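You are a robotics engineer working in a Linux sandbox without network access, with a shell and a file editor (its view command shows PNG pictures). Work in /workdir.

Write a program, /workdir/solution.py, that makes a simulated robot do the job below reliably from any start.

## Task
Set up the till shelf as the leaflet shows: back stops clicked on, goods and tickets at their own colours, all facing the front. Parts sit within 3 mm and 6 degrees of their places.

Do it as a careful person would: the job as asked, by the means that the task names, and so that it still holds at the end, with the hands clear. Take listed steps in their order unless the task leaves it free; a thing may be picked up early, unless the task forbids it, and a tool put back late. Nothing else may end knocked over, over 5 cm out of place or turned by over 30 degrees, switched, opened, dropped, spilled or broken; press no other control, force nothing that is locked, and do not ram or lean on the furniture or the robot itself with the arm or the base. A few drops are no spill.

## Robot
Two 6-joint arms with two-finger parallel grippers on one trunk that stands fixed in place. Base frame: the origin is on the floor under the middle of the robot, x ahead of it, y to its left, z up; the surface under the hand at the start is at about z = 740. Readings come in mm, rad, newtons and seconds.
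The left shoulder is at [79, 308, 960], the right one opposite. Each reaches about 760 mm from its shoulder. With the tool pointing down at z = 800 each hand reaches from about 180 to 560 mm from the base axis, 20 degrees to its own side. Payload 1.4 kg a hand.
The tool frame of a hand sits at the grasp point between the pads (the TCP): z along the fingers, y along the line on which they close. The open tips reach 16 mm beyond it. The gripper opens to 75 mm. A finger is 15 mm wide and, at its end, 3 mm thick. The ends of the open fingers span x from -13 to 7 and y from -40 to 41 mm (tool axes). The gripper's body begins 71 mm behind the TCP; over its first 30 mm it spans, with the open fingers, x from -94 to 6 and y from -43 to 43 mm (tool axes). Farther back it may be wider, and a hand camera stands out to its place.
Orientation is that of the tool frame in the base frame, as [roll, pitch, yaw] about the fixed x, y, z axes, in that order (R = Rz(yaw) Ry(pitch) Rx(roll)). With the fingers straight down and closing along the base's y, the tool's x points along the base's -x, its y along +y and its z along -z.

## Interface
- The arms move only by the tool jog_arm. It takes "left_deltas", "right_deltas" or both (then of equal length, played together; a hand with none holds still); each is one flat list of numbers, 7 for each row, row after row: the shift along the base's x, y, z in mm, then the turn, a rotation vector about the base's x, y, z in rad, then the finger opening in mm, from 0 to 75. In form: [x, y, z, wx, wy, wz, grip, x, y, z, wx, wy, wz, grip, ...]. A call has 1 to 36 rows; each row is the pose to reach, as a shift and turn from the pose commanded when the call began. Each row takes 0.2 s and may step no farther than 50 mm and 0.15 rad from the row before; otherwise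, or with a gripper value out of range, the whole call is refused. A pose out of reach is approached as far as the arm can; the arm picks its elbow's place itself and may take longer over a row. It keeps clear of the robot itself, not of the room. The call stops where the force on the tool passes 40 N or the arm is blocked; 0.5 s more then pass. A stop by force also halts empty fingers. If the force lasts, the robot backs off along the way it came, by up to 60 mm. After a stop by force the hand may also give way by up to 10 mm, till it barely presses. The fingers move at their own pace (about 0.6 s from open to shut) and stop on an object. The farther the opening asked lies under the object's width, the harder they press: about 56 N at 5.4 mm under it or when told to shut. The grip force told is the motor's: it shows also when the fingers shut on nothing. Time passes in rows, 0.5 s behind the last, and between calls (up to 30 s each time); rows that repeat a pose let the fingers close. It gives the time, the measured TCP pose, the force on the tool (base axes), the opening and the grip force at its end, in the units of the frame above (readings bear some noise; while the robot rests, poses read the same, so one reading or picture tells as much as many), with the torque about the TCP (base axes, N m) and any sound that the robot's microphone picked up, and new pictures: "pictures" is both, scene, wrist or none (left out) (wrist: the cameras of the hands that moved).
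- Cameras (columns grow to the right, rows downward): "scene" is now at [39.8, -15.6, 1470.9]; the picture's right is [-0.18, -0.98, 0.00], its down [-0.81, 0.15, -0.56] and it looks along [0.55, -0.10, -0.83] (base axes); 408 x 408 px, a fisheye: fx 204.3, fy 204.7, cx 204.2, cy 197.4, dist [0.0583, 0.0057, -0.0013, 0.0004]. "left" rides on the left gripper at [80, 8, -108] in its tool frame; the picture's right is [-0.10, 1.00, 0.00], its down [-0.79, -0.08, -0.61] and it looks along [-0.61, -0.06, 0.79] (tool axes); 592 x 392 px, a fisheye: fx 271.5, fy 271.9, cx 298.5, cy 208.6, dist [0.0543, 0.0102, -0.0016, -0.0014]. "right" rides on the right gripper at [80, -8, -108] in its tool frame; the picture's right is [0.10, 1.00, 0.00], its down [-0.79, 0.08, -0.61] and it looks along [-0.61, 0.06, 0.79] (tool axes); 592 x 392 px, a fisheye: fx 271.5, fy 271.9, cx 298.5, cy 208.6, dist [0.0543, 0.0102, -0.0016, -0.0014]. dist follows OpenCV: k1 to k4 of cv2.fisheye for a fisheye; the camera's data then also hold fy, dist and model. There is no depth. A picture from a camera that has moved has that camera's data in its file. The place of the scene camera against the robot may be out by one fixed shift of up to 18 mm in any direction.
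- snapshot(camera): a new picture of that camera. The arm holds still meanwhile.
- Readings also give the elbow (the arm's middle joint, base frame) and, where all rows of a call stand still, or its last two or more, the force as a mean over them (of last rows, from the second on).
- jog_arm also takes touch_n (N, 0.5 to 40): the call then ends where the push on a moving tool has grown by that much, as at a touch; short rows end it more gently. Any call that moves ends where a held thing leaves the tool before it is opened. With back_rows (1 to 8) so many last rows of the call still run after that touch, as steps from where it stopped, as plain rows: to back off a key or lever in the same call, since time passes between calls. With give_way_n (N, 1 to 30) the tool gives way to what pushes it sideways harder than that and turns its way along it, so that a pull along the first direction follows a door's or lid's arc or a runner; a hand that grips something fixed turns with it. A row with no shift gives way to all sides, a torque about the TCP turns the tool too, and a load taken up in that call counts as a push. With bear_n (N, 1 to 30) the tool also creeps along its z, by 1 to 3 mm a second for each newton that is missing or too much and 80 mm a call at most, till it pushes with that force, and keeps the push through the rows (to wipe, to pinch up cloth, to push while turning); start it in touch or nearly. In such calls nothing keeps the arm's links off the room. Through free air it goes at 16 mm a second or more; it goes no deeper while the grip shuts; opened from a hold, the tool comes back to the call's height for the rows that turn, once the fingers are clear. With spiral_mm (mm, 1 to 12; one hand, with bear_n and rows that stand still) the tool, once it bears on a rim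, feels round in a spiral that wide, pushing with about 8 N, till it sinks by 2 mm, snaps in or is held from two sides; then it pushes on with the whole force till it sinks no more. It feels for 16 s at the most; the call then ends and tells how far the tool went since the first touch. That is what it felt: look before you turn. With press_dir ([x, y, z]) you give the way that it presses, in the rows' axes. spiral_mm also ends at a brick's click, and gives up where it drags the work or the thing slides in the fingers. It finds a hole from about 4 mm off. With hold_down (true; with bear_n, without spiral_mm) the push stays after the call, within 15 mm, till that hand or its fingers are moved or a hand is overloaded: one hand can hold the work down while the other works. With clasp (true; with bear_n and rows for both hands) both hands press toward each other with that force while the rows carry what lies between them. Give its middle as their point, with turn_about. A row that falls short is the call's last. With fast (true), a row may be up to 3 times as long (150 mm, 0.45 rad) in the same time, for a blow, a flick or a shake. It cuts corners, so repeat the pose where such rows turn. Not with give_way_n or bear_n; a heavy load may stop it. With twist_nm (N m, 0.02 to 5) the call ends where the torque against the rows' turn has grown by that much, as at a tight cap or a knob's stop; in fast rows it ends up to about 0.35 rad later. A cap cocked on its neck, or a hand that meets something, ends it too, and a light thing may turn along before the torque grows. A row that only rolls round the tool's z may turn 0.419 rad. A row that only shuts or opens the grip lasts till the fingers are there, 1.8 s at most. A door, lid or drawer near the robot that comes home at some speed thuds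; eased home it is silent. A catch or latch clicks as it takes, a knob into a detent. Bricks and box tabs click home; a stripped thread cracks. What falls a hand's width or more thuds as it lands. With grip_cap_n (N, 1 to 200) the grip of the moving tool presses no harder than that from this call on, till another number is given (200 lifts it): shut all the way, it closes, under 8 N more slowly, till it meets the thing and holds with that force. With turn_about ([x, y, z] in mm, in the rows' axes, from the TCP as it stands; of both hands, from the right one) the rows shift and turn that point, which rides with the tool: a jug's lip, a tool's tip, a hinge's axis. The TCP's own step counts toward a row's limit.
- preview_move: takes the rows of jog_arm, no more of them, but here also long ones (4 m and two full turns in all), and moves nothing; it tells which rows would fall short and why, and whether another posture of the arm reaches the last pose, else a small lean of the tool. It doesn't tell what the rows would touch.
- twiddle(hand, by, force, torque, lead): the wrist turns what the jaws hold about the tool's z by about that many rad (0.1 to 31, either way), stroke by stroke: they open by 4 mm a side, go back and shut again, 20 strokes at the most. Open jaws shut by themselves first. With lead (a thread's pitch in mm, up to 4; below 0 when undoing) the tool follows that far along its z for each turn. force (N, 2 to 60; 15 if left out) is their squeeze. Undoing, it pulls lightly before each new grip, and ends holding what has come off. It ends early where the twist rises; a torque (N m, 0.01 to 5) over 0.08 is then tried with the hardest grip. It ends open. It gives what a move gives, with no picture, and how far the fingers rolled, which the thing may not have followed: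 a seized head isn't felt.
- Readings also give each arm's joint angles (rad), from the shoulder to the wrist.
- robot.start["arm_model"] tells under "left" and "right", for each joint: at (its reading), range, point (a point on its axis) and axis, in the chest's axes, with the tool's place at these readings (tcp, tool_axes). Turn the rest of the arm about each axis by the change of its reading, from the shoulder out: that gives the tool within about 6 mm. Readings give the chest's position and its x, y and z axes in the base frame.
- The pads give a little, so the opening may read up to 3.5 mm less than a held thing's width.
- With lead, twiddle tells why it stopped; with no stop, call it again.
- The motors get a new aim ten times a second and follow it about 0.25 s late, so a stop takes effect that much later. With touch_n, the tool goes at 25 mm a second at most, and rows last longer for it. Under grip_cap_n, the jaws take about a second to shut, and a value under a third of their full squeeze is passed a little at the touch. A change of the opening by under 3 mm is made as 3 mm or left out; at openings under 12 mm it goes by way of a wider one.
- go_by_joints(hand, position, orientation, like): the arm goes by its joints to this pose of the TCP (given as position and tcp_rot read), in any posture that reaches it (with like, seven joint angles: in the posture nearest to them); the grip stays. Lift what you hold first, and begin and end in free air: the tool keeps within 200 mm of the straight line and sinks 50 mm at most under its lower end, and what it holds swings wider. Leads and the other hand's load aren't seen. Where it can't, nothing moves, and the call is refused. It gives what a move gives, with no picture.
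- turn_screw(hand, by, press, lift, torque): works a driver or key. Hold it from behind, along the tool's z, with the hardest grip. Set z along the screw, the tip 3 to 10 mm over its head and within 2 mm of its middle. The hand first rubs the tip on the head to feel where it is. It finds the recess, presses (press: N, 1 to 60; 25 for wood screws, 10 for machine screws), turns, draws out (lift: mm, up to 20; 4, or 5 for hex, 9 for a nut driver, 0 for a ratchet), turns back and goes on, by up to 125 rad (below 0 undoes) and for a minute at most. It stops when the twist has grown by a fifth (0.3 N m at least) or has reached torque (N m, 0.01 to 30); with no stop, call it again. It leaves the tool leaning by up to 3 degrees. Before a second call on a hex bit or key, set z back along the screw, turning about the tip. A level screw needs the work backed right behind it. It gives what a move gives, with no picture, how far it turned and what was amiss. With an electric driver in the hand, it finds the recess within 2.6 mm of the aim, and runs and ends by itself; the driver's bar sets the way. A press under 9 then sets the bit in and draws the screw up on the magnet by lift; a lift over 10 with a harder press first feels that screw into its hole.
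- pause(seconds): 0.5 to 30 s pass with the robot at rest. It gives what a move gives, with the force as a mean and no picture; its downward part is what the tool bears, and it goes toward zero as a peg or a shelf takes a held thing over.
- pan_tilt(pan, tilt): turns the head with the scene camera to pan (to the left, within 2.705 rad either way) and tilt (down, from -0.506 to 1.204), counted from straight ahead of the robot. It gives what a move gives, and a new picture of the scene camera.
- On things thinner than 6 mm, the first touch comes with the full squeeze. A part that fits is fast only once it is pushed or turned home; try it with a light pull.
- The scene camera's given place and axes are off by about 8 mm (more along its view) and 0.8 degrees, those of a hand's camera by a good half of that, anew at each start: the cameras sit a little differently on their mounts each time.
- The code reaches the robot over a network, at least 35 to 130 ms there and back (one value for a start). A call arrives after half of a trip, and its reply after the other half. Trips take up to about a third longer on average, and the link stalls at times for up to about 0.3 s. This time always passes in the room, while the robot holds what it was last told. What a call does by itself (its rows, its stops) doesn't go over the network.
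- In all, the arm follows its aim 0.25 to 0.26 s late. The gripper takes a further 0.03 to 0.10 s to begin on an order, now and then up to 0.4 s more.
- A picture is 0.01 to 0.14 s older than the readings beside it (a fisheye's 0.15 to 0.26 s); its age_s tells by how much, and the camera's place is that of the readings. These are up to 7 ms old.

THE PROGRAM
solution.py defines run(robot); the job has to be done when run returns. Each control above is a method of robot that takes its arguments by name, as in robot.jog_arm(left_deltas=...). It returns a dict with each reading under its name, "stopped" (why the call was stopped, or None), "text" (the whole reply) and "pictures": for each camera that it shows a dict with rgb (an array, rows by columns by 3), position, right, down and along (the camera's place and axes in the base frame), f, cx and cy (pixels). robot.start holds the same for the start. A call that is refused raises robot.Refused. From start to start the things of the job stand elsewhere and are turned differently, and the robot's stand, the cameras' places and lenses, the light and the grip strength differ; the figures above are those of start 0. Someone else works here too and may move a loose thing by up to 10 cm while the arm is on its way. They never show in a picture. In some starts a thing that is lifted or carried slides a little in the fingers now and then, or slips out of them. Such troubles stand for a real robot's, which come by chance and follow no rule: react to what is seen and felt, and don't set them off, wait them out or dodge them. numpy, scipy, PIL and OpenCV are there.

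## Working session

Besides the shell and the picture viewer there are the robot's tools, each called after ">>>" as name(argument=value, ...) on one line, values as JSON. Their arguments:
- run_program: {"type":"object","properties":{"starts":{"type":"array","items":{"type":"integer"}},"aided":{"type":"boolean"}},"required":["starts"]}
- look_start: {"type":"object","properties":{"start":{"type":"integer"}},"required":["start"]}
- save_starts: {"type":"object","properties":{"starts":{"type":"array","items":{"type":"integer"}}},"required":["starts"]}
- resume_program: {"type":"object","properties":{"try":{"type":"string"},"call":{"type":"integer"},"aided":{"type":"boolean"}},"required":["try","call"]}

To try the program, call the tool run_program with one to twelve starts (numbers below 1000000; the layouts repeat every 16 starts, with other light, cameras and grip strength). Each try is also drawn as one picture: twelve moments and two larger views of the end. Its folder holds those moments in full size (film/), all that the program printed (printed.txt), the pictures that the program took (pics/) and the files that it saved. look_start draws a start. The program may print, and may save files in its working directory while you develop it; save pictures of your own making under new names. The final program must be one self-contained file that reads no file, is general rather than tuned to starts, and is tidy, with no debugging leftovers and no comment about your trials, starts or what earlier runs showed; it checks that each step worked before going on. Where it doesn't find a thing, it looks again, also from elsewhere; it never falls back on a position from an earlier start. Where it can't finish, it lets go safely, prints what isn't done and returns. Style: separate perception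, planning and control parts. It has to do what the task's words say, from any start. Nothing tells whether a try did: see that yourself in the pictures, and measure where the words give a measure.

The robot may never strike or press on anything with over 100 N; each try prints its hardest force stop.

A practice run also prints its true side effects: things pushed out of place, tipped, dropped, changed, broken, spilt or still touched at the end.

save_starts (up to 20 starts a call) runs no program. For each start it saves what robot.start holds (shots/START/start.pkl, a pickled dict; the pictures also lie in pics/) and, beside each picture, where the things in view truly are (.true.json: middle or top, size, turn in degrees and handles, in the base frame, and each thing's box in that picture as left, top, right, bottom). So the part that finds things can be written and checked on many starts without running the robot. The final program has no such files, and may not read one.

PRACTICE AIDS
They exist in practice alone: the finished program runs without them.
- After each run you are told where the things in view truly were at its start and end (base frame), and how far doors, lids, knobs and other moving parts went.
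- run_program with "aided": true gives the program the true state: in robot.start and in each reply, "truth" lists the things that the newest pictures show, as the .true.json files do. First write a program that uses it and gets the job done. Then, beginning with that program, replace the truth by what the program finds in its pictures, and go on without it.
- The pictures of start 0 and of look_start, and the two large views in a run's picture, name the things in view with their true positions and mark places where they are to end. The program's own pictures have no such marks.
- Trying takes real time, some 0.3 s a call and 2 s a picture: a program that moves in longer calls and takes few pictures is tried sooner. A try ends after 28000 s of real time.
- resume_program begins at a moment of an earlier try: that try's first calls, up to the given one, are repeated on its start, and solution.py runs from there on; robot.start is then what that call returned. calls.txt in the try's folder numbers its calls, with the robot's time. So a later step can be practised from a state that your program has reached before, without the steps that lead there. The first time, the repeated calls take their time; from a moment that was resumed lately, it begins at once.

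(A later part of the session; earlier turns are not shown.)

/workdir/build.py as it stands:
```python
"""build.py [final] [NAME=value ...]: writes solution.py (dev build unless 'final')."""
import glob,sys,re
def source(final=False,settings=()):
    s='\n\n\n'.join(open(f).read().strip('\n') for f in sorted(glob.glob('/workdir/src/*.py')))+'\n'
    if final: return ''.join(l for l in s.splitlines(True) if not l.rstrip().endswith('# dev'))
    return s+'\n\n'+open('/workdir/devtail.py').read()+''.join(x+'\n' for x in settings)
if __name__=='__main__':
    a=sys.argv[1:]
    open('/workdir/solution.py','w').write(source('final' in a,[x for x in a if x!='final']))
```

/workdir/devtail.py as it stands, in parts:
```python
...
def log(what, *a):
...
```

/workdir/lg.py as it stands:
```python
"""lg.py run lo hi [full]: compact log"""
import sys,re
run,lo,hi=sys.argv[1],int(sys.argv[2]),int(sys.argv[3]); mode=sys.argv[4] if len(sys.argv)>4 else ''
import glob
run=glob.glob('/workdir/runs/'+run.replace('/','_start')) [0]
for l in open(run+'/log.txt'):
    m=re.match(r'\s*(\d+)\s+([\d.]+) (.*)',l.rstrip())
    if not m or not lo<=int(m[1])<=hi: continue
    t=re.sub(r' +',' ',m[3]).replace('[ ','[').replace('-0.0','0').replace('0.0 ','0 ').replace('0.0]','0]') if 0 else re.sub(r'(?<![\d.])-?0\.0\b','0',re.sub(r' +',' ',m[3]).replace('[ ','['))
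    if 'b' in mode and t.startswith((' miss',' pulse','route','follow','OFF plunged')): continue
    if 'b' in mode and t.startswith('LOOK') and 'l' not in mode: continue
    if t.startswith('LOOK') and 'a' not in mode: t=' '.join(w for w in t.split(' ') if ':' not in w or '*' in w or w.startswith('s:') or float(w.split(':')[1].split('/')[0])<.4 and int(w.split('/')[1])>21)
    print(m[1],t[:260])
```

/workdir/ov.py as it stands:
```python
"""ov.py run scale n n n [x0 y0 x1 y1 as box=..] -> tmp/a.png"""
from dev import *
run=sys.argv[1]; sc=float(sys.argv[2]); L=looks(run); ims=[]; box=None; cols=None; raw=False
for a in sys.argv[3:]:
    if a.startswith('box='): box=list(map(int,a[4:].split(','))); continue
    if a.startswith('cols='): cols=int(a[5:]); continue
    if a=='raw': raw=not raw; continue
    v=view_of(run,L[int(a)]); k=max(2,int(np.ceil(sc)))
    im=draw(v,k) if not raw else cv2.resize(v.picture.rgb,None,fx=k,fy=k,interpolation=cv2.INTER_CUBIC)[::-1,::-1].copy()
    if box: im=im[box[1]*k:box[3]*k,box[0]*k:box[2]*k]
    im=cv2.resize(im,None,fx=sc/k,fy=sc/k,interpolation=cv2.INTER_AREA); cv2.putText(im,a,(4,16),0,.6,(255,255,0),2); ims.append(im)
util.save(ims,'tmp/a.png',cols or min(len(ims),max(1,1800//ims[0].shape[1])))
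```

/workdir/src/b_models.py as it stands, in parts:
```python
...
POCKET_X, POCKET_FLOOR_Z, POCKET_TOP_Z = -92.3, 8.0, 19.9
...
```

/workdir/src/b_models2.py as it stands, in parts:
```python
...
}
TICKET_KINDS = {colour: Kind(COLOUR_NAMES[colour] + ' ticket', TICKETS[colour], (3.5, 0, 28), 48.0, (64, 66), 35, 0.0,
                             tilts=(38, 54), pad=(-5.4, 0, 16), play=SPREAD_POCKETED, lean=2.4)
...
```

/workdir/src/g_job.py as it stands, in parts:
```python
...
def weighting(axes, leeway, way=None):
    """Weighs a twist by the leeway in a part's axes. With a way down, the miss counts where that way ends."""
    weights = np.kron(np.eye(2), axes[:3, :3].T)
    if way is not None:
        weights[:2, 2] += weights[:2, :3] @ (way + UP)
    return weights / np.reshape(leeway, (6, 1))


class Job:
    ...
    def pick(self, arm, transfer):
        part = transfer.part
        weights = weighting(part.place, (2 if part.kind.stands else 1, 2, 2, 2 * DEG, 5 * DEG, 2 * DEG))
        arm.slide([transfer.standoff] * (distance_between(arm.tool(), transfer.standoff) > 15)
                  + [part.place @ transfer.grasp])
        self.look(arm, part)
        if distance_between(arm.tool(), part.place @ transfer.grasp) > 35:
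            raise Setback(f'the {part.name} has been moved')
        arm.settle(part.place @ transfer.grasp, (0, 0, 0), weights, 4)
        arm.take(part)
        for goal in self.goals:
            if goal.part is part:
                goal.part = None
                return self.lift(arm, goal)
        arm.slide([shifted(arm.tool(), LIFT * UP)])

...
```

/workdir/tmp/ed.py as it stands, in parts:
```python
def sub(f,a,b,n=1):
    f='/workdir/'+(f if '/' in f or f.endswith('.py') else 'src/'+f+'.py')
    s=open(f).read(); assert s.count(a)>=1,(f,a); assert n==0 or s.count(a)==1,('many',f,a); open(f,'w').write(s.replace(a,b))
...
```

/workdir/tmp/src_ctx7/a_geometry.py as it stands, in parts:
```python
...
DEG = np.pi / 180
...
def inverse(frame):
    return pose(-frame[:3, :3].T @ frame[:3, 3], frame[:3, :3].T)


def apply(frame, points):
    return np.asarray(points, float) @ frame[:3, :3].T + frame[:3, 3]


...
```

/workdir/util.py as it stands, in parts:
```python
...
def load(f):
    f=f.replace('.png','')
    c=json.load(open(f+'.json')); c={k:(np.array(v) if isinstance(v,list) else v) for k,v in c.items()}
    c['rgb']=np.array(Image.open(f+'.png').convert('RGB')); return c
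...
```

```bash
cd /workdir && python lg.py 027/38 474 515 a | cut -c1-210 | grep -v "^[0-9]* *miss" | head -60; python ov.py runs/027_start38 2.4 box=150,60,450,330 cols=2 476 511 raw 476 511
```

```text
474 LOOK l tool [-0.9 -0.5 -4.9] [-0.3 0.4 0.3] s:0.36/92 pt*:0.94/102 pb:0.39/66 col 0.94 T err [0.1 -0.1 0.1] yaw -0/0 tilt 0/0
474 PLAN pink ticket [533.0 572.0 748.0] yaw -0 -> pink ticket [396.0 374.0] left tilt 38 yaw 0 cost 25.3
475 follow l 5 rows, short [-2 4 -6 8 -2 1] [-1 1 -1 -1 0 -1] mm [0.3 -1.1 -0.8] open 63.2
476 LOOK l tool [0.7 -0.4 0.4] [0 0 -0.1] s:0.66/88 pt*:0.85/135 pb:0.77/16 bs:0.78/13 col 0.94 T err [-0.4 0.3 0] yaw 0/0 tilt 0/0
477 grip 0 -> 47.3 N 30.7 None
478 follow l 3 rows, short [-1 2 10 -4 0 2] [0 -1 -1 1 0 0] mm [-2.0 -1.8 -3.7] open 47.3
478 route left [[310, 359, 1008], [378, 374, 815]]
479 follow l 20 rows, short [-3 5 3 -10 -4 2] [-1 1 1 -1 1 -1] mm [0.8 -1.5 -0.9] open 47.3
480 LOOK l tool [0.8 0.3 1.2] [0 -0.3 -0.2] grip [0.4 0 0.3] [-0.1 -0.2 0] s:0.77/228 bt:0.85/105 gt:0.78/81 gb:0.80/47 pb:0.77/63 bb:0.93/75 pt*:0.96/141 col 0.96 T err [-1.0 -0.3 -0.5] yaw 0/0 tilt 0/0
481 follow l 3 rows, short [-4 1 -4 -4 -3 -4] [-1 1 -1 -1 1 -1] mm [2.5 -1.5 1.0] open 47.3
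482  pulse [0 0 0 -9 -10 -5] -> [5 0 0 -1 -6 -5]
483  pulse [0 0 0 -10 -13 0] -> [2 0 0 0 -6 0]
484  pulse [-7 0 0 -10 0 0] -> [-2 0 1 -1 4 -1]
485  pulse [0 0 0 -10 -11 2] -> [0 0 0 0 -2 2]
486  pulse [0 0 0 -10 -10 1] -> [2 0 0 1 -1 2]
487  pulse [-7 0 0 -10 0 0] -> [-4 0 0 0 6 0]
488 LOOK l tool [0 -0.3 -0.2] [0 -0.1 0.1] grip [-0.1 0 0] [0 0.2 0.1] s:0.69/214 bt:0.87/112 gt:0.79/86 gb:0.69/39 pb:0.73/81 bb:0.90/62 pt*:0.97/117 col 0.97 T err [-0.6 0.1 -0.3] yaw 1/0 tilt 1/1
489  pulse [0 0 0 -10 -10 2] -> [1 0 0 1 -1 0]
490  pulse [0 0 0 -10 -10 2] -> [4 0 0 0 -7 2]
491  pulse [0 0 0 -10 -10 2] -> [1 0 0 0 -2 0]
492  pulse [0 0 0 -11 -9 2] -> [0 0 0 0 0 0]
493  pulse [0 0 0 -10 -9 2] -> [1 0 0 -1 -1 2]
494  pulse [0 0 0 -10 -9 0] -> [2 0 -1 1 -4 0]
495 LOOK l tool [-0.1 0 0.1] [0.1 0 0] grip [0 0 0] [0 0.1 0] s:0.66/213 bt:0.89/114 gt:0.74/87 gb:0.71/37 pb:0.70/80 bb:0.93/62 pt*:0.97/118 col 0.97 T err [-0.7 0.1 0] yaw 0/0 tilt 1/1
496  pulse [0 0 0 -11 -9 0] -> [1 0 0 0 0 -1]
497  pulse [-6 0 0 -11 0 0] -> [-2 0 1 -1 4 0]
498  pulse [0 0 0 -12 -10 0] -> [2 0 -1 1 -4 0]
499  pulse [-6 0 0 -11 0 0] -> [-4 0 1 -2 6 0]
500  pulse [0 0 0 -11 -10 0] -> [4 0 -1 1 -8 1]
501  pulse [-5 0 0 -11 0 0] -> [-2 0 1 -1 5 1]
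502 LOOK l tool [-0.1 -0.3 -0.1] [0 0 0] grip [-0.1 -0.1 0] [-0.1 0.3 0.1] s:0.73/207 bt:0.87/114 gt:0.77/87 gb:0.71/40 pb:0.71/80 bb:0.94/62 pt*:0.96/121 col 0.97 T err [-0.9 0.1 -0.1] yaw 0/0 tilt 1/1
503  pulse [0 0 0 -13 -9 2] -> [0 0 0 1 -1 1]
504  pulse [0 0 0 -13 -8 0] -> [0 0 0 0 0 -1]
505  pulse [0 0 0 -13 -8 2] -> [0 0 0 0 -1 1]
506  pulse [0 0 0 -13 -7 1] -> [-1 0 0 1 -2 1]
507  pulse [0 0 0 -13 -4 0] -> [2 0 0 0 0 0]
508  pulse [0 0 0 -13 -7 2] -> [0 0 0 0 0 2]
509 LOOK l tool [-0.1 0.5 0] [0 0 0.1] grip [0.1 0 0] [0 -0.1 0] s:0.68/212 bt:0.87/113 gt:0.79/87 gb:0.60/41 pb:0.79/74 bb:0.94/59 pt*:0.97/116 col 0.97 T err [-0.9 0 0.1] yaw 0/0 tilt 1/1
509 OFF lined pink ticket [-0.8 1.9 16.0] [-0.6 0.6 0.2] T err [-0.9 0 0.1] yaw 0/0 tilt 1/1
510  pulse [0 38 0 0 0 0] -> [2 31 0 -18 -5 0]
510 OFF plunged pink ticket [-2.2 1.1 8.4] [-1.1 1.3 0.1]
511 LOOK l tool [0.4 -0.7 0.5] [0 -0.1 -0.1] grip [0.1 0.1 0] [0.1 -0.2 0] s:0.68/224 bt:0.87/114 gt:0.76/86 gb:0.63/31 pb:0.58/46 bb:0.97/37 pt*:0.95/116 col 0.97 T err [-1.7 -0.3 -0.1] yaw 0/0 tilt 1/1
511 OFF seen pink ticket [-1.7 0.5 8.9] [-1.0 1.0 0] T err [-1.7 -0.3 -0.1] yaw 0/0 tilt 1/1
512  pulse [0 16 0 0 0 0] -> [-2 2 0 -2 0 0]
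512 OFF plunged pink ticket [-1.5 -0.3 8.4] [-1.0 1.0 -0.1]
513 LOOK l tool [0.1 0.5 0.3] [0 -0.1 0.1] grip [0.1 -0.1 0] [-0.1 -0.1 0] s:0.70/231 bt:0.87/115 gt:0.80/86 gb:0.64/29 pb:0.57/45 bb:0.97/39 pt*:0.95/116 col 0.97 T err [-1.3 -0.6 -0.3] yaw 0/0 tilt 1/1
513 OFF seen pink ticket [-1.3 0.1 8.7] [-1.1 0.9 0] T err [-1.3 -0.6 -0.3] yaw 0/0 tilt 1/1
514  pulse [0 15 0 0 0 0] -> [-1 0 0 0 0 0]
514 OFF plunged pink ticket [-1.3 0 8.7] [-1.1 0.9 0]
515 LOOK l tool [-0.1 0.2 0] [0 0 0] grip [0 0.1 0] [0.1 -0.1 0] s:0.66/226 bt:0.89/115 gt:0.78/86 gb:0.62/30 pb:0.59/45 bb:0.97/38 pt*:0.95/116 col 0.97 T err [-1.5 -0.5 -0.2] yaw 0/0 tilt 1/1
515 OFF seen pink ticket [-1.4 0.3 8.7] [-1.0 0.8 0] T err [-1.5 -0.5 -0.2] yaw 0/0 tilt 1/1
```

View /workdir/tmp/a.png

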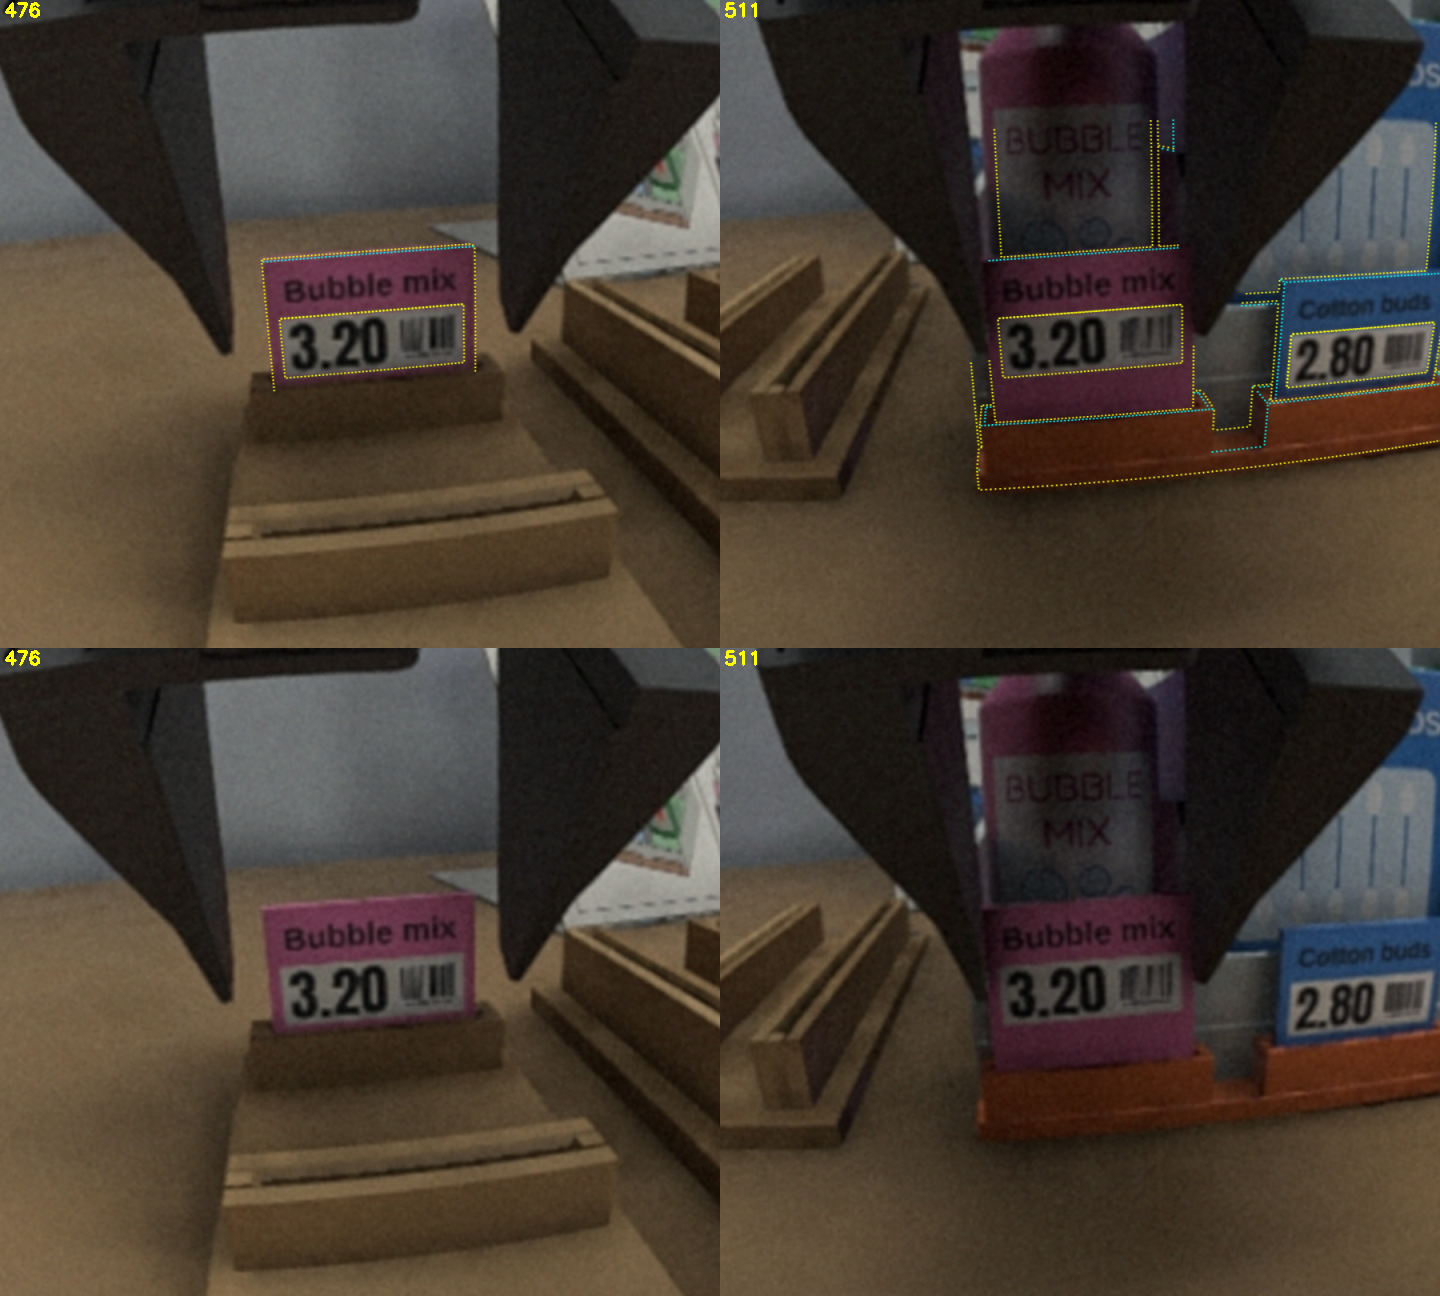

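```bash
cd /workdir && cat dev.py | head -40; cat > tmp/t30.py <<'E'
import sys; sys.path.insert(0,'/workdir')
from dev import *
import pickle
run=sys.argv[1]; L=pickle.load(open(run+'/log.pkl','rb')); lo,hi=int(sys.argv[2]),int(sys.argv[3])
np.set_printoptions(precision=2,suppress=True,linewidth=200)
for e in L:
    if not lo<=e[1]<=hi: continue
    if e[0]=='look':
        _,n,side,joints,opening,mount,cam,doubt,camera,dl,grip,things,w=e
        tool=camera@inverse(mount); shelf=[t[1] for t in things if t[0]=='shelf'][0]
        T=inverse(shelf)@tool
        pts=apply(T,[(-5.4,opening/2+2.74,16),(-25.5,opening/2+7.43,-10.8),(-5.4,-opening/2-2.74,16),(-25.5,-opening/2-7.43,-10.8)])
        print(n,'q',joints,'tip',pts[0],'kink',pts[1], 'hold', None if grip is None else apply(inverse(grip),(-5.4,0,16)))
    if e[0]=='send' and len(sys.argv)>4: print(e[1],'F',e[6])
print(mount[:3,3])
E
python tmp/t30.py runs/027_start38 476 516 f
```

```text
import os; os.environ.setdefault('OMP_NUM_THREADS','1'); os.environ.setdefault('OPENBLAS_NUM_THREADS','1')
import sys,pickle,json,time,glob; sys.path.insert(0,'/workdir')
import build,util
exec(compile(build.source(),'SRC','exec'))
np.set_printoptions(precision=1,suppress=True,linewidth=170,floatmode="fixed")
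def draw(view,sc=2,box=None,flip=True,things=None):
    pic=view.picture; im=cv2.resize(pic.rgb,None,fx=sc,fy=sc,interpolation=cv2.INTER_CUBIC)
    for t in things or view.traced():
        o=view.outline(t,1.5 if sc>2 else 2.5); px,_=o.seen(pic,inverse(view.camera)@t.place)
        for q,cr in zip(px,o.before==o.behind):
            cv2.circle(im,tuple(np.rint(((q+.5)*sc-.5)*16).astype(int)),8,(0,255,255) if cr else (255,0,0) if view.lacks(t) else (255,255,0),-1,cv2.LINE_AA,4)
    if box: im=im[box[1]*sc:box[3]*sc,box[0]*sc:box[2]*sc]
    return im[::-1,::-1].copy() if flip else im
KINDS={k.name:k for k in [DIVIDER_KIND,STOP_KIND,*GOODS_KINDS.values(),*TICKET_KINDS.values()]}
def looks(run):
    L=[e for e in pickle.load(open(run+'/log.pkl','rb')) if e[0]=='look']
    F=sorted((f for f in glob.glob(run+'/pics/*.png') if 'scene' not in f and '/000_' not in f),key=lambda f:int(f.split('/')[-1].split('_')[0]))
    return {e[1]:e+(f,) for e,f in zip(L,F)}
def view_of(run,e):
    _,n,side,q,op,mount,cam0,doubt,cam,left,grip,things,w,f=e
    pic=Picture(util.load(f)); T=[];R=[]
    for name,place,spread,rider in things:
        t=Part(KINDS[name],place,spread) if name in KINDS else Thing(name,{'shelf':SHELF,'racks':RACKS,'hand':hand_mask(round(op))}[name],place,spread)
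        (R if rider else T).append(t)
    return View(pic,cam,doubt,T,R)
476 q [ 0.63  0.84  1.49  0.19 -0.39  0.56] tip [ 49.09 309.93  37.51] kink [ 48.39 314.35  71.03] hold None
478 F [-1.5, -1.0, -0.3]
479 F [-0.4, 0.4, 0.9]
480 q [ 0.32  0.09  2.56 -0.19 -0.21  0.29] tip [-95.70 105.12  67.77] kink [-96.53 109.75 101.27] hold [ 4.73 -0.00 29.62]
481 F [-0.6, 0.3, 0.2]
482 F [-1.1, -1.4, 0.4]
483 F [-0.1, -0.8, 0.8]
484 F [0.1, -0.1, -0.9]
485 F [-1.2, -0.5, -0.3]
486 F [0.9, -0.7, -0.5]
487 F [-1.6, -0.4, -0.5]
488 q [ 0.31  0.18  2.54 -0.25 -0.21  0.29] tip [-88.26 105.55  52.86] kink [-88.76 110.26  86.35] hold [ 4.44 -0.02 29.26]
489 F [-0.9, -0.1, -0.2]
490 F [-1.3, -0.1, -0.2]
491 F [-1.4, -0.5, -0.3]
492 F [-0.9, -0.4, 0.9]
493 F [-2.4, -0.7, 0.0]
494 F [-0.4, -0.5, 0.3]
495 q [ 0.32  0.18  2.54 -0.25 -0.22  0.29] tip [-88.26 105.57  52.97] kink [-88.88 110.56  86.42] hold [ 4.44 -0.02 29.25]
496 F [-0.9, 0.8, 0.3]
497 F [-0.7, -0.4, 1.3]
498 F [-1.3, -0.3, -0.9]
499 F [-0.3, -0.8, 0.1]
500 F [0.2, 0.3, -0.8]
501 F [-1.1, -0.6, -0.3]
502 q [ 0.32  0.18  2.54 -0.25 -0.22  0.29] tip [-88.50 105.52  52.87] kink [-89.12 110.46  86.33] hold [ 4.44 -0.05 29.26]
503 F [-1.1, 0.7, -0.3]
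504 F [-0.3, 0.6, 0.6]
505 F [-1.2, 0.2, -0.5]
506 F [-1.2, 0.6, -0.4]
507 F [-0.6, -0.2, -1.0]
508 F [-1.4, 0.3, -0.3]
509 q [ 0.32  0.18  2.54 -0.25 -0.22  0.29] tip [-88.45 105.49  53.04] kink [-89.07 110.47  86.49] hold [ 4.38 -0.03 29.29]
510 F [-2.9, -2.1, 3.5]
511 q [ 0.32  0.21  2.54 -0.26 -0.23  0.29] tip [-89.09 104.23  45.62] kink [-89.39 109.50  79.03] hold [ 4.37 -0.03 29.28]
512 F [-6.5, -2.9, 8.3]
513 q [ 0.32  0.21  2.54 -0.27 -0.23  0.29] tip [-88.80 103.97  45.44] kink [-89.13 109.24  78.85] hold [ 4.39 -0.05 29.25]
514 F [-7.3, -2.6, 8.9]
515 q [ 0.32  0.21  2.54 -0.27 -0.23  0.29] tip [-88.90 104.04  45.44] kink [-89.24 109.30  78.86] hold [ 4.34 -0.01 29.27]
516 F [-0.7, -0.2, -0.6]
[  84.65   14.50 -106.69]
```

```bash
cd /workdir && cat > tmp/t31.py <<'E'
import sys; sys.path.insert(0,'/workdir')
from dev import *
import pickle
for run in sorted(glob.glob('/workdir/runs/02[2-7]*')):
    try: L=pickle.load(open(run+'/log.pkl','rb'))
    except Exception: continue
    rows=[]
    for e in L:
        if e[0]=='look' and e[10] is not None:
            _,n,side,joints,opening,mount,cam,doubt,camera,dl,grip,things,w=e
            held=[t for t in things if t[3] and t[0]!='hand'][0]
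            if held[0]!='pink ticket': continue
            sh=[t[1] for t in things if t[0]=='shelf']
            if not sh: continue
            T=inverse(sh[0])@camera@inverse(mount)
            tip,kink=apply(T,[(-5.4,opening/2+2.74,16),(-25.5,opening/2+7.43,-10.8)])
            if abs(tip[1]-104)<6 and tip[2]<66:
                top=tip+(kink-tip)*(68.8-tip[2])/(kink[2]-tip[2])
                rows.append((n,tip[0],top[0],tip[2],apply(inverse(grip),(-5.4,0,16))[0],(inverse(sh[0])@held[1])[0,3]-POCKET_X,mount[:3,3]))
    if rows:
        A=np.array([r[:6] for r in rows]); hi=A[A[:,3]>48]; lo=A[A[:,3]<42]
        f=lambda B:'n%d tip max %.1f top max %.1f hold %.1f..%.1f foot %.1f..%.1f'%(len(B),B[:,1].max(),B[:,2].max(),B[:,4].min(),B[:,4].max(),B[:,5].min(),B[:,5].max()) if len(B) else '-'
        print(run[-11:],rows[0][6],'| HIGH',f(hi),'| LOW',f(lo))
E
python tmp/t31.py
```

```text
022_start35 [ 76.3   6.3 -95.1] | HIGH n3 tip max -87.5 top max -88.1 hold 3.4..3.5 foot -9.1..2.5 | LOW n1 tip max -88.5 top max -89.2 hold 3.3..3.3 foot 0.6..0.6
022_start37 [  80.2   11.4 -109.2] | HIGH n133 tip max -86.6 top max -87.4 hold 2.5..3.4 foot -12.8..2.8 | LOW -
022_start46 [  87.9    7.1 -112.2] | HIGH n3 tip max -88.2 top max -88.9 hold 1.6..1.9 foot -9.3..4.2 | LOW n1 tip max -88.8 top max -88.9 hold 2.0..2.0 foot 1.4..1.4
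024_start32 [  81.3    8.9 -109.9] | HIGH n3 tip max -88.9 top max -89.6 hold 2.1..2.3 foot -8.1..1.4 | LOW n2 tip max -90.4 top max -91.1 hold 2.1..2.2 foot -1.2..-0.2
024_start37 [  80.2   11.4 -109.2] | HIGH n4 tip max -87.3 top max -87.6 hold 3.1..3.2 foot -8.3..1.6 | LOW n2 tip max -89.0 top max -89.0 hold 3.2..3.2 foot -0.7..0.0
024_start41 [  85.8    8.7 -113.7] | HIGH n2 tip max -87.5 top max -87.9 hold 2.8..2.9 foot -9.4..2.1 | LOW n2 tip max -90.2 top max -90.5 hold 2.9..3.0 foot -1.8..-0.8
/025_start1 [  77.2    8.1 -106.6] | HIGH n21 tip max -87.1 top max -87.6 hold 1.0..4.7 foot -11.1..2.4 | LOW n7 tip max -88.3 top max -89.2 hold 1.5..4.8 foot -1.3..-0.1
025_start32 [  81.3    8.9 -109.9] | HIGH n29 tip max -87.5 top max -88.0 hold 2.9..4.6 foot -8.0..1.8 | LOW n3 tip max -89.0 top max -89.7 hold 3.0..4.4 foot -1.0..-0.8
025_start37 [  80.2   11.4 -109.2] | HIGH n17 tip max -88.2 top max -88.4 hold 1.7..3.4 foot -11.6..2.2 | LOW n10 tip max -89.5 top max -89.8 hold 1.8..3.3 foot -0.9..-0.1
027_start17 [  86.6   11.0 -112.5] | HIGH n3 tip max -87.1 top max -87.7 hold 3.4..4.4 foot -8.5..1.5 | LOW n2 tip max -88.5 top max -89.6 hold 3.4..3.4 foot -0.5..0.1
027_start38 [  84.7   14.5 -106.7] | HIGH n73 tip max -88.2 top max -88.2 hold 2.4..4.7 foot -8.4..0.6 | LOW n2 tip max -90.9 top max -89.8 hold 2.3..2.4 foot -2.1..-1.5
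```

```bash
cd /workdir && python lg.py 027/38 749 790 | grep -v "^[0-9]* *miss" | cut -c1-230 | head -40; cat > tmp/t32.py <<'E'
import sys; sys.path.insert(0,'/workdir')
from dev import *
L=pickle.load(open('runs/027_start38/log.pkl','rb'))
np.set_printoptions(precision=0,suppress=True,linewidth=200)
prev=None
for e in L:
    if e[0]=='send':
        if e[1] in (718,750,752,921): print(e[1],'lead',(e[3]-prev)*1000,'moved',(e[4]-prev)*1000,e[6],e[5])
        prev=e[4]
E
python tmp/t32.py; grep -i "force\|hardest" runs/027_start38/printed.txt | head
```

```text
749  pulse [0 0 0 -13 -2 0] -> [0 0 0 0 0 0]
750  pulse [0 0 0 -13 -2 0] -> [0 1 0 0 0 0]
751 LOOK l tool [0.2 0.1 0.2] [0 -0.1 0] grip [0.1 0 0] [0 -0.2 0] s:0.67/210 pt*:0.94/142 col 0.97 T err [0.1 -0.3 -0.6] yaw -0/-1 tilt 1/1
751 OFF lined pink ticket [-0.7 0.3 15.4] [-1.1 0.3 -0.2] T err [0.1 -0.3 -0.6] yaw -0/-1 tilt 1/1
752 !! ['stopped in row 3 (left hand): the force on the tool passed its limit at 40 N (the readings are from after the stop); the commanded pose is now the measured one']
752 RETRY the left arm was stopped: stopped in row 3 (left hand): the force on the tool passed its limit at 40 N (the readings are from after the stop); the commanded pose is now the measured one
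753 follow l 3 rows, short [1 1 -2 8 -1 1] [0 -1 -1 1 0 0] mm [-0.9 -0.3 -0.3] open 47.3
753 route left [[378, 374, 815]]
754 follow l 2 rows, short [-2 1 -1 1 -2 1] [-1 -1 1 -1 1 0] mm [0.5 -0.8 0.1] open 47.3
755 LOOK l tool [0 0.3 0.2] [0 0 0] grip [0.2 -0.1 0] [-0.1 -0.4 -0.1] s:0.70/227 pt*:0.94/138 col 0.96 T err [0.1 0 -0.7] yaw 0/0 tilt 0/0
756 follow l 2 rows, short [-6 5 -8 1 1 -4] [-1 1 -1 -1 1 -1] mm [2.9 -1.0 0.7] open 47.3
757  pulse [0 0 0 -12 -8 -4] -> [2 0 0 1 -2 -2]
758  pulse [0 0 0 -12 -9 0] -> [2 0 0 0 -2 2]
759  pulse [0 0 0 -12 -10 0] -> [1 0 -1 1 -3 0]
760  pulse [0 0 0 -13 -10 0] -> [0 0 0 -1 -1 -1]
761  pulse [0 0 0 -12 -9 0] -> [2 0 0 0 -1 1]
762  pulse [0 0 0 -12 -10 0] -> [1 0 0 -1 -4 -1]
763 LOOK l tool [0.2 -0.7 0] [0 0 -0.1] grip [-0.1 0.1 0] [0 0.3 0.1] s:0.74/223 pt*:0.90/130 col 0.97 T err [-0.5 -0.6 -0.4] yaw 0/0 tilt 1/1
764  pulse [0 0 0 -12 -5 0] -> [0 0 0 0 0 0]
765  pulse [0 0 0 -12 -5 0] -> [0 -1 0 1 -2 1]
766  pulse [0 0 0 -13 -4 0] -> [2 0 0 0 -1 0]
767  pulse [0 0 0 -13 -6 0] -> [-2 0 0 0 1 -1]
768  pulse [0 0 0 -13 -3 0] -> [2 0 0 0 -1 1]
769  pulse [0 0 0 -13 -6 0] -> [2 0 0 1 -2 0]
770 LOOK l tool [0.3 -0.2 -0.1] [0 0 0] grip [0 0 0] [0 0.1 0] s:0.71/225 pt*:0.90/132 col 0.97 T err [-0.4 -0.6 -0.4] yaw 0/0 tilt 1/1
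771  pulse [0 0 0 -12 -5 0] -> [-2 0 1 -3 0 -1]
772  pulse [0 0 0 -11 -2 0] -> [0 0 1 0 0 0]
773  pulse [0 0 0 -12 -3 0] -> [0 0 0 0 0 0]
774  pulse [0 0 0 -12 -3 0] -> [0 -1 0 0 1 -1]
775  pulse [0 0 0 -12 -4 2] -> [0 1 0 0 -1 3]
776  pulse [0 0 0 -12 -3 0] -> [1 0 0 0 0 0]
777 LOOK l tool [0.1 0.3 0.2] [0 0 0] grip [-0.1 0 0] [0 0.1 0] s:0.73/218 pt*:0.92/127 col 0.97 T err [-0.5 -0.5 -0.4] yaw -0/0 tilt 1/1
778  pulse [0 0 0 -12 -5 0] -> [0 -1 0 0 -1 0]
779  pulse [0 0 0 -12 -5 0] -> [2 1 1 -1 -3 1]
780  pulse [0 0 0 -11 -5 0] -> [0 0 0 0 0 -1]
781  pulse [0 0 0 -11 -5 0] -> [1 1 0 0 -1 0]
782  pulse [0 0 0 -11 -6 0] -> [2 0 0 0 -1 0]
783  pulse [-4 0 0 -11 0 0] -> [-2 0 0 -1 3 1]
784 LOOK l tool [-0.2 -0.2 -0.1] [0 0 0] grip [0.1 0 0] [0 -0.3 -0.1] s:0.65/237 pt*:0.87/141 col 0.96 T err [-0.3 -0.1 -0.3] yaw -0/0 tilt 1/1
784 OFF lined pink ticket [0.1 1.7 16.6] [-0.7 -0.2 -0.1] T err [-0.3 -0.1 -0.3] yaw -0/0 tilt 1/1
718 lead [[ 2. 42. -3. -1.  4.  4.]
 [ 2. 72. -3. -1.  4.  4.]
 [ 2. 54. -3. -1.  4.  4.]
 [ 2. 54. -3. -1.  4.  4.]] moved [  0.  30.  -1. -14.   1.   0.] [-4.4, -1.9, 6.1] None
750 lead [[  2.  -4.  -3. -48. -31.   4.]
 [  2.  -4.  -3. -48. -31.   4.]
 [  2.  -4.  -3. -14.   2.   4.]] moved [-0.  1.  0. -0.  0. -0.] [-2.0, -0.5, -1.0] None
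752 lead [[ 2. 39. -3. -1.  4.  4.]
 [ 2. 69. -3. -1.  4.  4.]
 [ 2. 51. -3. -1.  4.  4.]
 [ 2. 51. -3. -1.  4.  4.]] moved [-2. 23. -3. -8.  1. -0.] [-3.2, -0.1, 4.8] stopped in row 3 (left hand): the force on the tool passed its limit at 40 N (the readings are from after the stop); the commanded pose is now the measured one
921 lead [[ 2. 37. -3. -1.  4.  4.]
 [ 2. 67. -3. -1.  4.  4.]
 [ 2. 49. -3. -1.  4.  4.]
 [ 2. 49. -3. -1.  4.  4.]] moved [-1. 15.  1. -8.  3. -2.] [-2.9, -2.0, 4.2] stopped in row 3 (left hand): the force on the tool passed its limit at 40 N (the readings are from after the stop); the commanded pose is now the measured one
pink ticket: the left arm was stopped: stopped in row 3 (left hand): the force on the tool passed its limit at 40 N (the readings are from after the stop); the commanded pose is now the measured one
```

```bash
cd /workdir && python - <<'E'
import sys; sys.path.insert(0,'tmp')
from ed import *
sub('src/b_models2.py',"TICKETS[colour], (3.5, 0, 28), 48.0, (64, 66), 35","TICKETS[colour], (2.3, 0, 28), 48.0, (57, 66), 35")
sub('src/g_job.py',"weights = weighting(part.place, (2 if part.kind.stands else 1, 2, 2, 2 * DEG, 5 * DEG, 2 * DEG))","weights = weighting(part.place, (2 if part.kind.stands else 0.8, 2, 2, 2 * DEG, 5 * DEG, 2 * DEG))")
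E
cat tmp/ed.py; python build.py && time python tmp/t14.py 5 6 2>&1 | tail -32 | cut -c1-160
```

```text
def sub(f,a,b,n=1):
    f='/workdir/'+(f if '/' in f or f.endswith('.py') else 'src/'+f+'.py')
    s=open(f).read(); assert s.count(a)>=1,(f,a); assert n==0 or s.count(a)==1,('many',f,a); open(f,'w').write(s.replace(a,b))
def between(f,a,b,new):
    """replaces from the start of a up to (not including) b"""
    f='/workdir/'+(f if '/' in f or f.endswith('.py') else 'src/'+f+'.py')
    s=open(f).read(); i=s.index(a); j=s.index(b,i+1) if b else len(s); open(f,'w').write(s[:i]+new+s[j:])
5 L20/3 L20/3 L20/16 L35/18 >L50/94 L20/16 L25/7 L20/4 L20/1 L45/13 L20/4 L55/23 L38/24 L38/24 L38/24 15s
6 L20/3 L20/3 L20/16 L40/20 >L60/101 L20/16 L20/6 L25/5 L20/1 L40/10 L20/4 L55/26 L38/24 L38/24 L38/24 14s
real	0m29.542s
user	0m29.073s
sys	0m0.118s
```

>>> run_program(starts=[54,58,52,67])

```text
start 54: the program ran to its end; ended at 894 s after 612 calls; force stops 0; side effects: none; picture: runs/028_start54/film.png
truly, at the start (base frame, mm): shelf divider middle [490.0, 503.0, 775.0], turned -90.0 degrees; shelf divider middle [490.0, 457.0, 775.0], turned -90.0 degrees; bubble mix bottle middle [490.0, 137.0, 801.0], turned -86.0 degrees; bubble mix bottle middle [680.0, 10.0, 801.0], turned -80.0 degrees; pink price ticket middle [535.0, 575.0, 769.0], turned -90.0 degrees; cotton bud box middle [593.0, 100.0, 799.0], turned -80.0 degrees; cotton bud box middle [296.0, 85.0, 799.0], turned -101.0 degrees; blue price ticket middle [415.0, 575.0, 769.0], turned -90.0 degrees; hand gel bottle middle [387.0, 107.0, 803.0], turned -96.0 degrees; hand gel bottle middle [524.0, 35.0, 803.0], turned -96.0 degrees; green price ticket middle [475.0, 575.0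, 769.0], turned -90.0 degrees; back stop middle [354.0, 675.0, 774.0], turned -73.0 degrees; back stop middle [604.0, 584.0, 774.0], turned -87.0 degrees; back stop middle [567.0, 706.0, 774.0], turned -98.0 degrees; till shelf middle [484.0, 300.0, 774.0], turned -90.0 degrees
truly, at the end (base frame, mm): shelf divider middle [490.0, 349.0, 791.0], turned -90.0 degrees; shelf divider middle [490.0, 266.0, 791.0], turned -90.0 degrees; bubble mix bottle middle [442.0, 377.0, 825.0], turned -92.0 degrees; bubble mix bottle middle [494.0, 378.0, 825.0], turned -92.0 degrees; pink price ticket middle [398.0, 377.0, 769.0], turned -90.0 degrees; cotton bud box middle [472.0, 307.0, 823.0], turned -89.0 degrees; cotton bud box middle [435.0, 308.0, 823.0], turned -90.0 degrees; blue price ticket middle [398.0, 307.0, 769.0], turned -90.0 degrees; hand gel bottle middle [435.0, 229.0, 827.0], turned -89.0 degrees; hand gel bottle middle [476.0, 231.0, 827.0], turned -90.0 degrees; green price ticket middle [398.0, 230.0, 769.0], turned -90.0 degrees
green ticket: the green ticket has not stayed in its place
green ticket: the green ticket has not stayed in its place
green ticket: the green ticket has not stayed in its place
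pink ticket: the pink ticket has not stayed in its place
second look: the pink ticket has not stayed in its place
second look: the pink ticket has not stayed in its place
The shelf is set up.
wall 1918 s, sim 894 s, calls 612

start 58: the program ran to its end; ended at 937 s after 656 calls; force stops 0; side effects: none; picture: runs/028_start58/film.png
truly, at the start (base frame, mm): shelf divider middle [490.0, 503.0, 775.0], turned -90.0 degrees; shelf divider middle [490.0, 457.0, 775.0], turned -90.0 degrees; bubble mix bottle middle [509.0, 84.0, 801.0], turned -106.0 degrees; bubble mix bottle middle [620.0, -3.0, 801.0], turned -71.0 degrees; pink price ticket middle [535.0, 575.0, 769.0], turned -90.0 degrees; cotton bud box middle [589.0, 131.0, 799.0], turned -93.0 degrees; cotton bud box middle [409.0, 113.0, 799.0], turned -68.0 degrees; blue price ticket middle [415.0, 575.0, 769.0], turned -90.0 degrees; hand gel bottle middle [324.0, 158.0, 803.0], turned -126.0 degrees; hand gel bottle middle [490.0, 0.0, 803.0], turned -73.0 degrees; green price ticket middle [475.0, 575.0, 769.0], turned -90.0 degrees; back stop middle [301.0, 661.0, 774.0], turned -122.0 degrees; back stop middle [352.0, 654.0, 774.0], turned -88.0 degrees; back stop middle [634.0, 689.0, 774.0], turned -92.0 degrees
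truly, at the end (base frame, mm): shelf divider middle [490.0, 349.0, 791.0], turned -90.0 degrees; shelf divider middle [490.0, 266.0, 791.0], turned -90.0 degrees; bubble mix bottle middle [441.0, 377.0, 825.0], turned -91.0 degrees; bubble mix bottle middle [494.0, 377.0, 825.0], turned -90.0 degrees; pink price ticket middle [398.0, 377.0, 769.0], turned -90.0 degrees; cotton bud box middle [435.0, 308.0, 823.0], turned -90.0 degrees; cotton bud box middle [473.0, 309.0, 823.0], turned -90.0 degrees; blue price ticket middle [398.0, 307.0, 769.0], turned -90.0 degrees; hand gel bottle middle [435.0, 230.0, 827.0], turned -89.0 degrees; hand gel bottle middle [476.0, 231.0, 827.0], turned -91.0 degrees; green price ticket middle [398.0, 230.0, 769.0], turned -90.0 degrees
second look: the pink ticket has not stayed in its place
The shelf is set up.
wall 2103 s, sim 937 s, calls 656

start 52: the program ran to its end; ended at 989 s after 649 calls; force stops 0; side effects: none; picture: runs/028_start52/film.png
truly, at the start (base frame, mm): shelf divider middle [540.0, 103.0, 775.0], turned -90.0 degrees; shelf divider middle [540.0, 57.0, 775.0], turned -90.0 degrees; bubble mix bottle middle [541.0, -256.0, 801.0], turned -105.0 degrees; bubble mix bottle middle [613.0, -427.0, 801.0], turned -89.0 degrees; pink price ticket middle [585.0, 175.0, 769.0], turned -90.0 degrees; cotton bud box middle [668.0, -320.0, 799.0], turned -97.0 degrees; cotton bud box middle [407.0, -390.0, 799.0], turned -114.0 degrees; blue price ticket middle [465.0, 175.0, 769.0], turned -90.0 degrees; hand gel bottle middle [424.0, -277.0, 803.0], turned -63.0 degrees; hand gel bottle middle [541.0, -445.0, 803.0], turned -102.0 degrees; green price ticket middle [525.0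, 175.0, 769.0], turned -90.0 degrees; back stop middle [378.0, 145.0, 774.0], turned -82.0 degrees; back stop middle [526.0, 270.0, 774.0], turned -118.0 degrees; back stop middle [652.0, 191.0, 774.0], turned -111.0 degrees; till shelf middle [534.0, -100.0, 774.0], turned -90.0 degrees
truly, at the end (base frame, mm): shelf divider middle [540.0, -51.0, 791.0], turned -90.0 degrees; shelf divider middle [540.0, -135.0, 791.0], turned -90.0 degrees; bubble mix bottle middle [491.0, -23.0, 825.0], turned -91.0 degrees; bubble mix bottle middle [543.0, -23.0, 825.0], turned -90.0 degrees; pink price ticket middle [449.0, -23.0, 769.0], turned -90.0 degrees; cotton bud box middle [522.0, -93.0, 823.0], turned -90.0 degrees; cotton bud box middle [484.0, -93.0, 823.0], turned -91.0 degrees; blue price ticket middle [448.0, -93.0, 769.0], turned -91.0 degrees; hand gel bottle middle [485.0, -170.0, 827.0], turned -92.0 degrees; hand gel bottle middle [526.0, -172.0, 827.0], turned -90.0 degrees; green price ticket middle [448.0, -170.0, 769.0], turned -90.0 degrees
blue ticket: the blue ticket has not stayed in its place
blue ticket: the blue ticket has not stayed in its place
pink ticket: the pink ticket has not stayed in its place
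second look: the pink ticket has not stayed in its place
second look: the pink ticket has not stayed in its place
pink ticket: the pink ticket has not stayed in its place
The shelf is set up.
wall 2011 s, sim 989 s, calls 649

start 67: the program ran to its end; ended at 638 s after 430 calls; force stops 0; side effects: none; picture: runs/028_start67/film.png
truly, at the start (base frame, mm): shelf divider middle [540.0, 153.0, 775.0], turned -90.0 degrees; shelf divider middle [540.0, 107.0, 775.0], turned -90.0 degrees; bubble mix bottle middle [544.0, -267.0, 801.0], turned -92.0 degrees; bubble mix bottle middle [699.0, -362.0, 801.0], turned -96.0 degrees; pink price ticket middle [585.0, 225.0, 769.0], turned -90.0 degrees; cotton bud box middle [646.0, -242.0, 799.0], turned -88.0 degrees; cotton bud box middle [441.0, -332.0, 799.0], turned -103.0 degrees; blue price ticket middle [465.0, 225.0, 769.0], turned -90.0 degrees; hand gel bottle middle [437.0, -227.0, 803.0], turned -80.0 degrees; hand gel bottle middle [568.0, -348.0, 803.0], turned -113.0 degrees; green price ticket middle [525.0, 225.0, 769.0], turned -90.0 degrees; back stop middle [468.0, 316.0, 774.0], turned -81.0 degrees; back stop middle [413.0, 235.0, 774.0], turned -107.0 degrees; back stop middle [553.0, 365.0, 774.0], turned -68.0 degrees
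truly, at the end (base frame, mm): shelf divider middle [540.0, -2.0, 791.0], turned -90.0 degrees; shelf divider middle [540.0, -85.0, 791.0], turned -90.0 degrees; bubble mix bottle middle [491.0, 26.0, 825.0], turned -91.0 degrees; bubble mix bottle middle [543.0, 27.0, 825.0], turned -89.0 degrees; pink price ticket middle [448.0, 27.0, 769.0], turned -90.0 degrees; cotton bud box middle [522.0, -43.0, 823.0], turned -91.0 degrees; cotton bud box middle [484.0, -43.0, 823.0], turned -91.0 degrees; blue price ticket middle [447.0, -43.0, 769.0], turned -90.0 degrees; hand gel bottle middle [486.0, -120.0, 827.0], turned -90.0 degrees; hand gel bottle middle [525.0, -121.0, 827.0], turned -90.0 degrees; green price ticket middle [448.0, -120.0, 769.0], turned -90.0 degrees
The shelf is set up.
wall 1386 s, sim 638 s, calls 430
```

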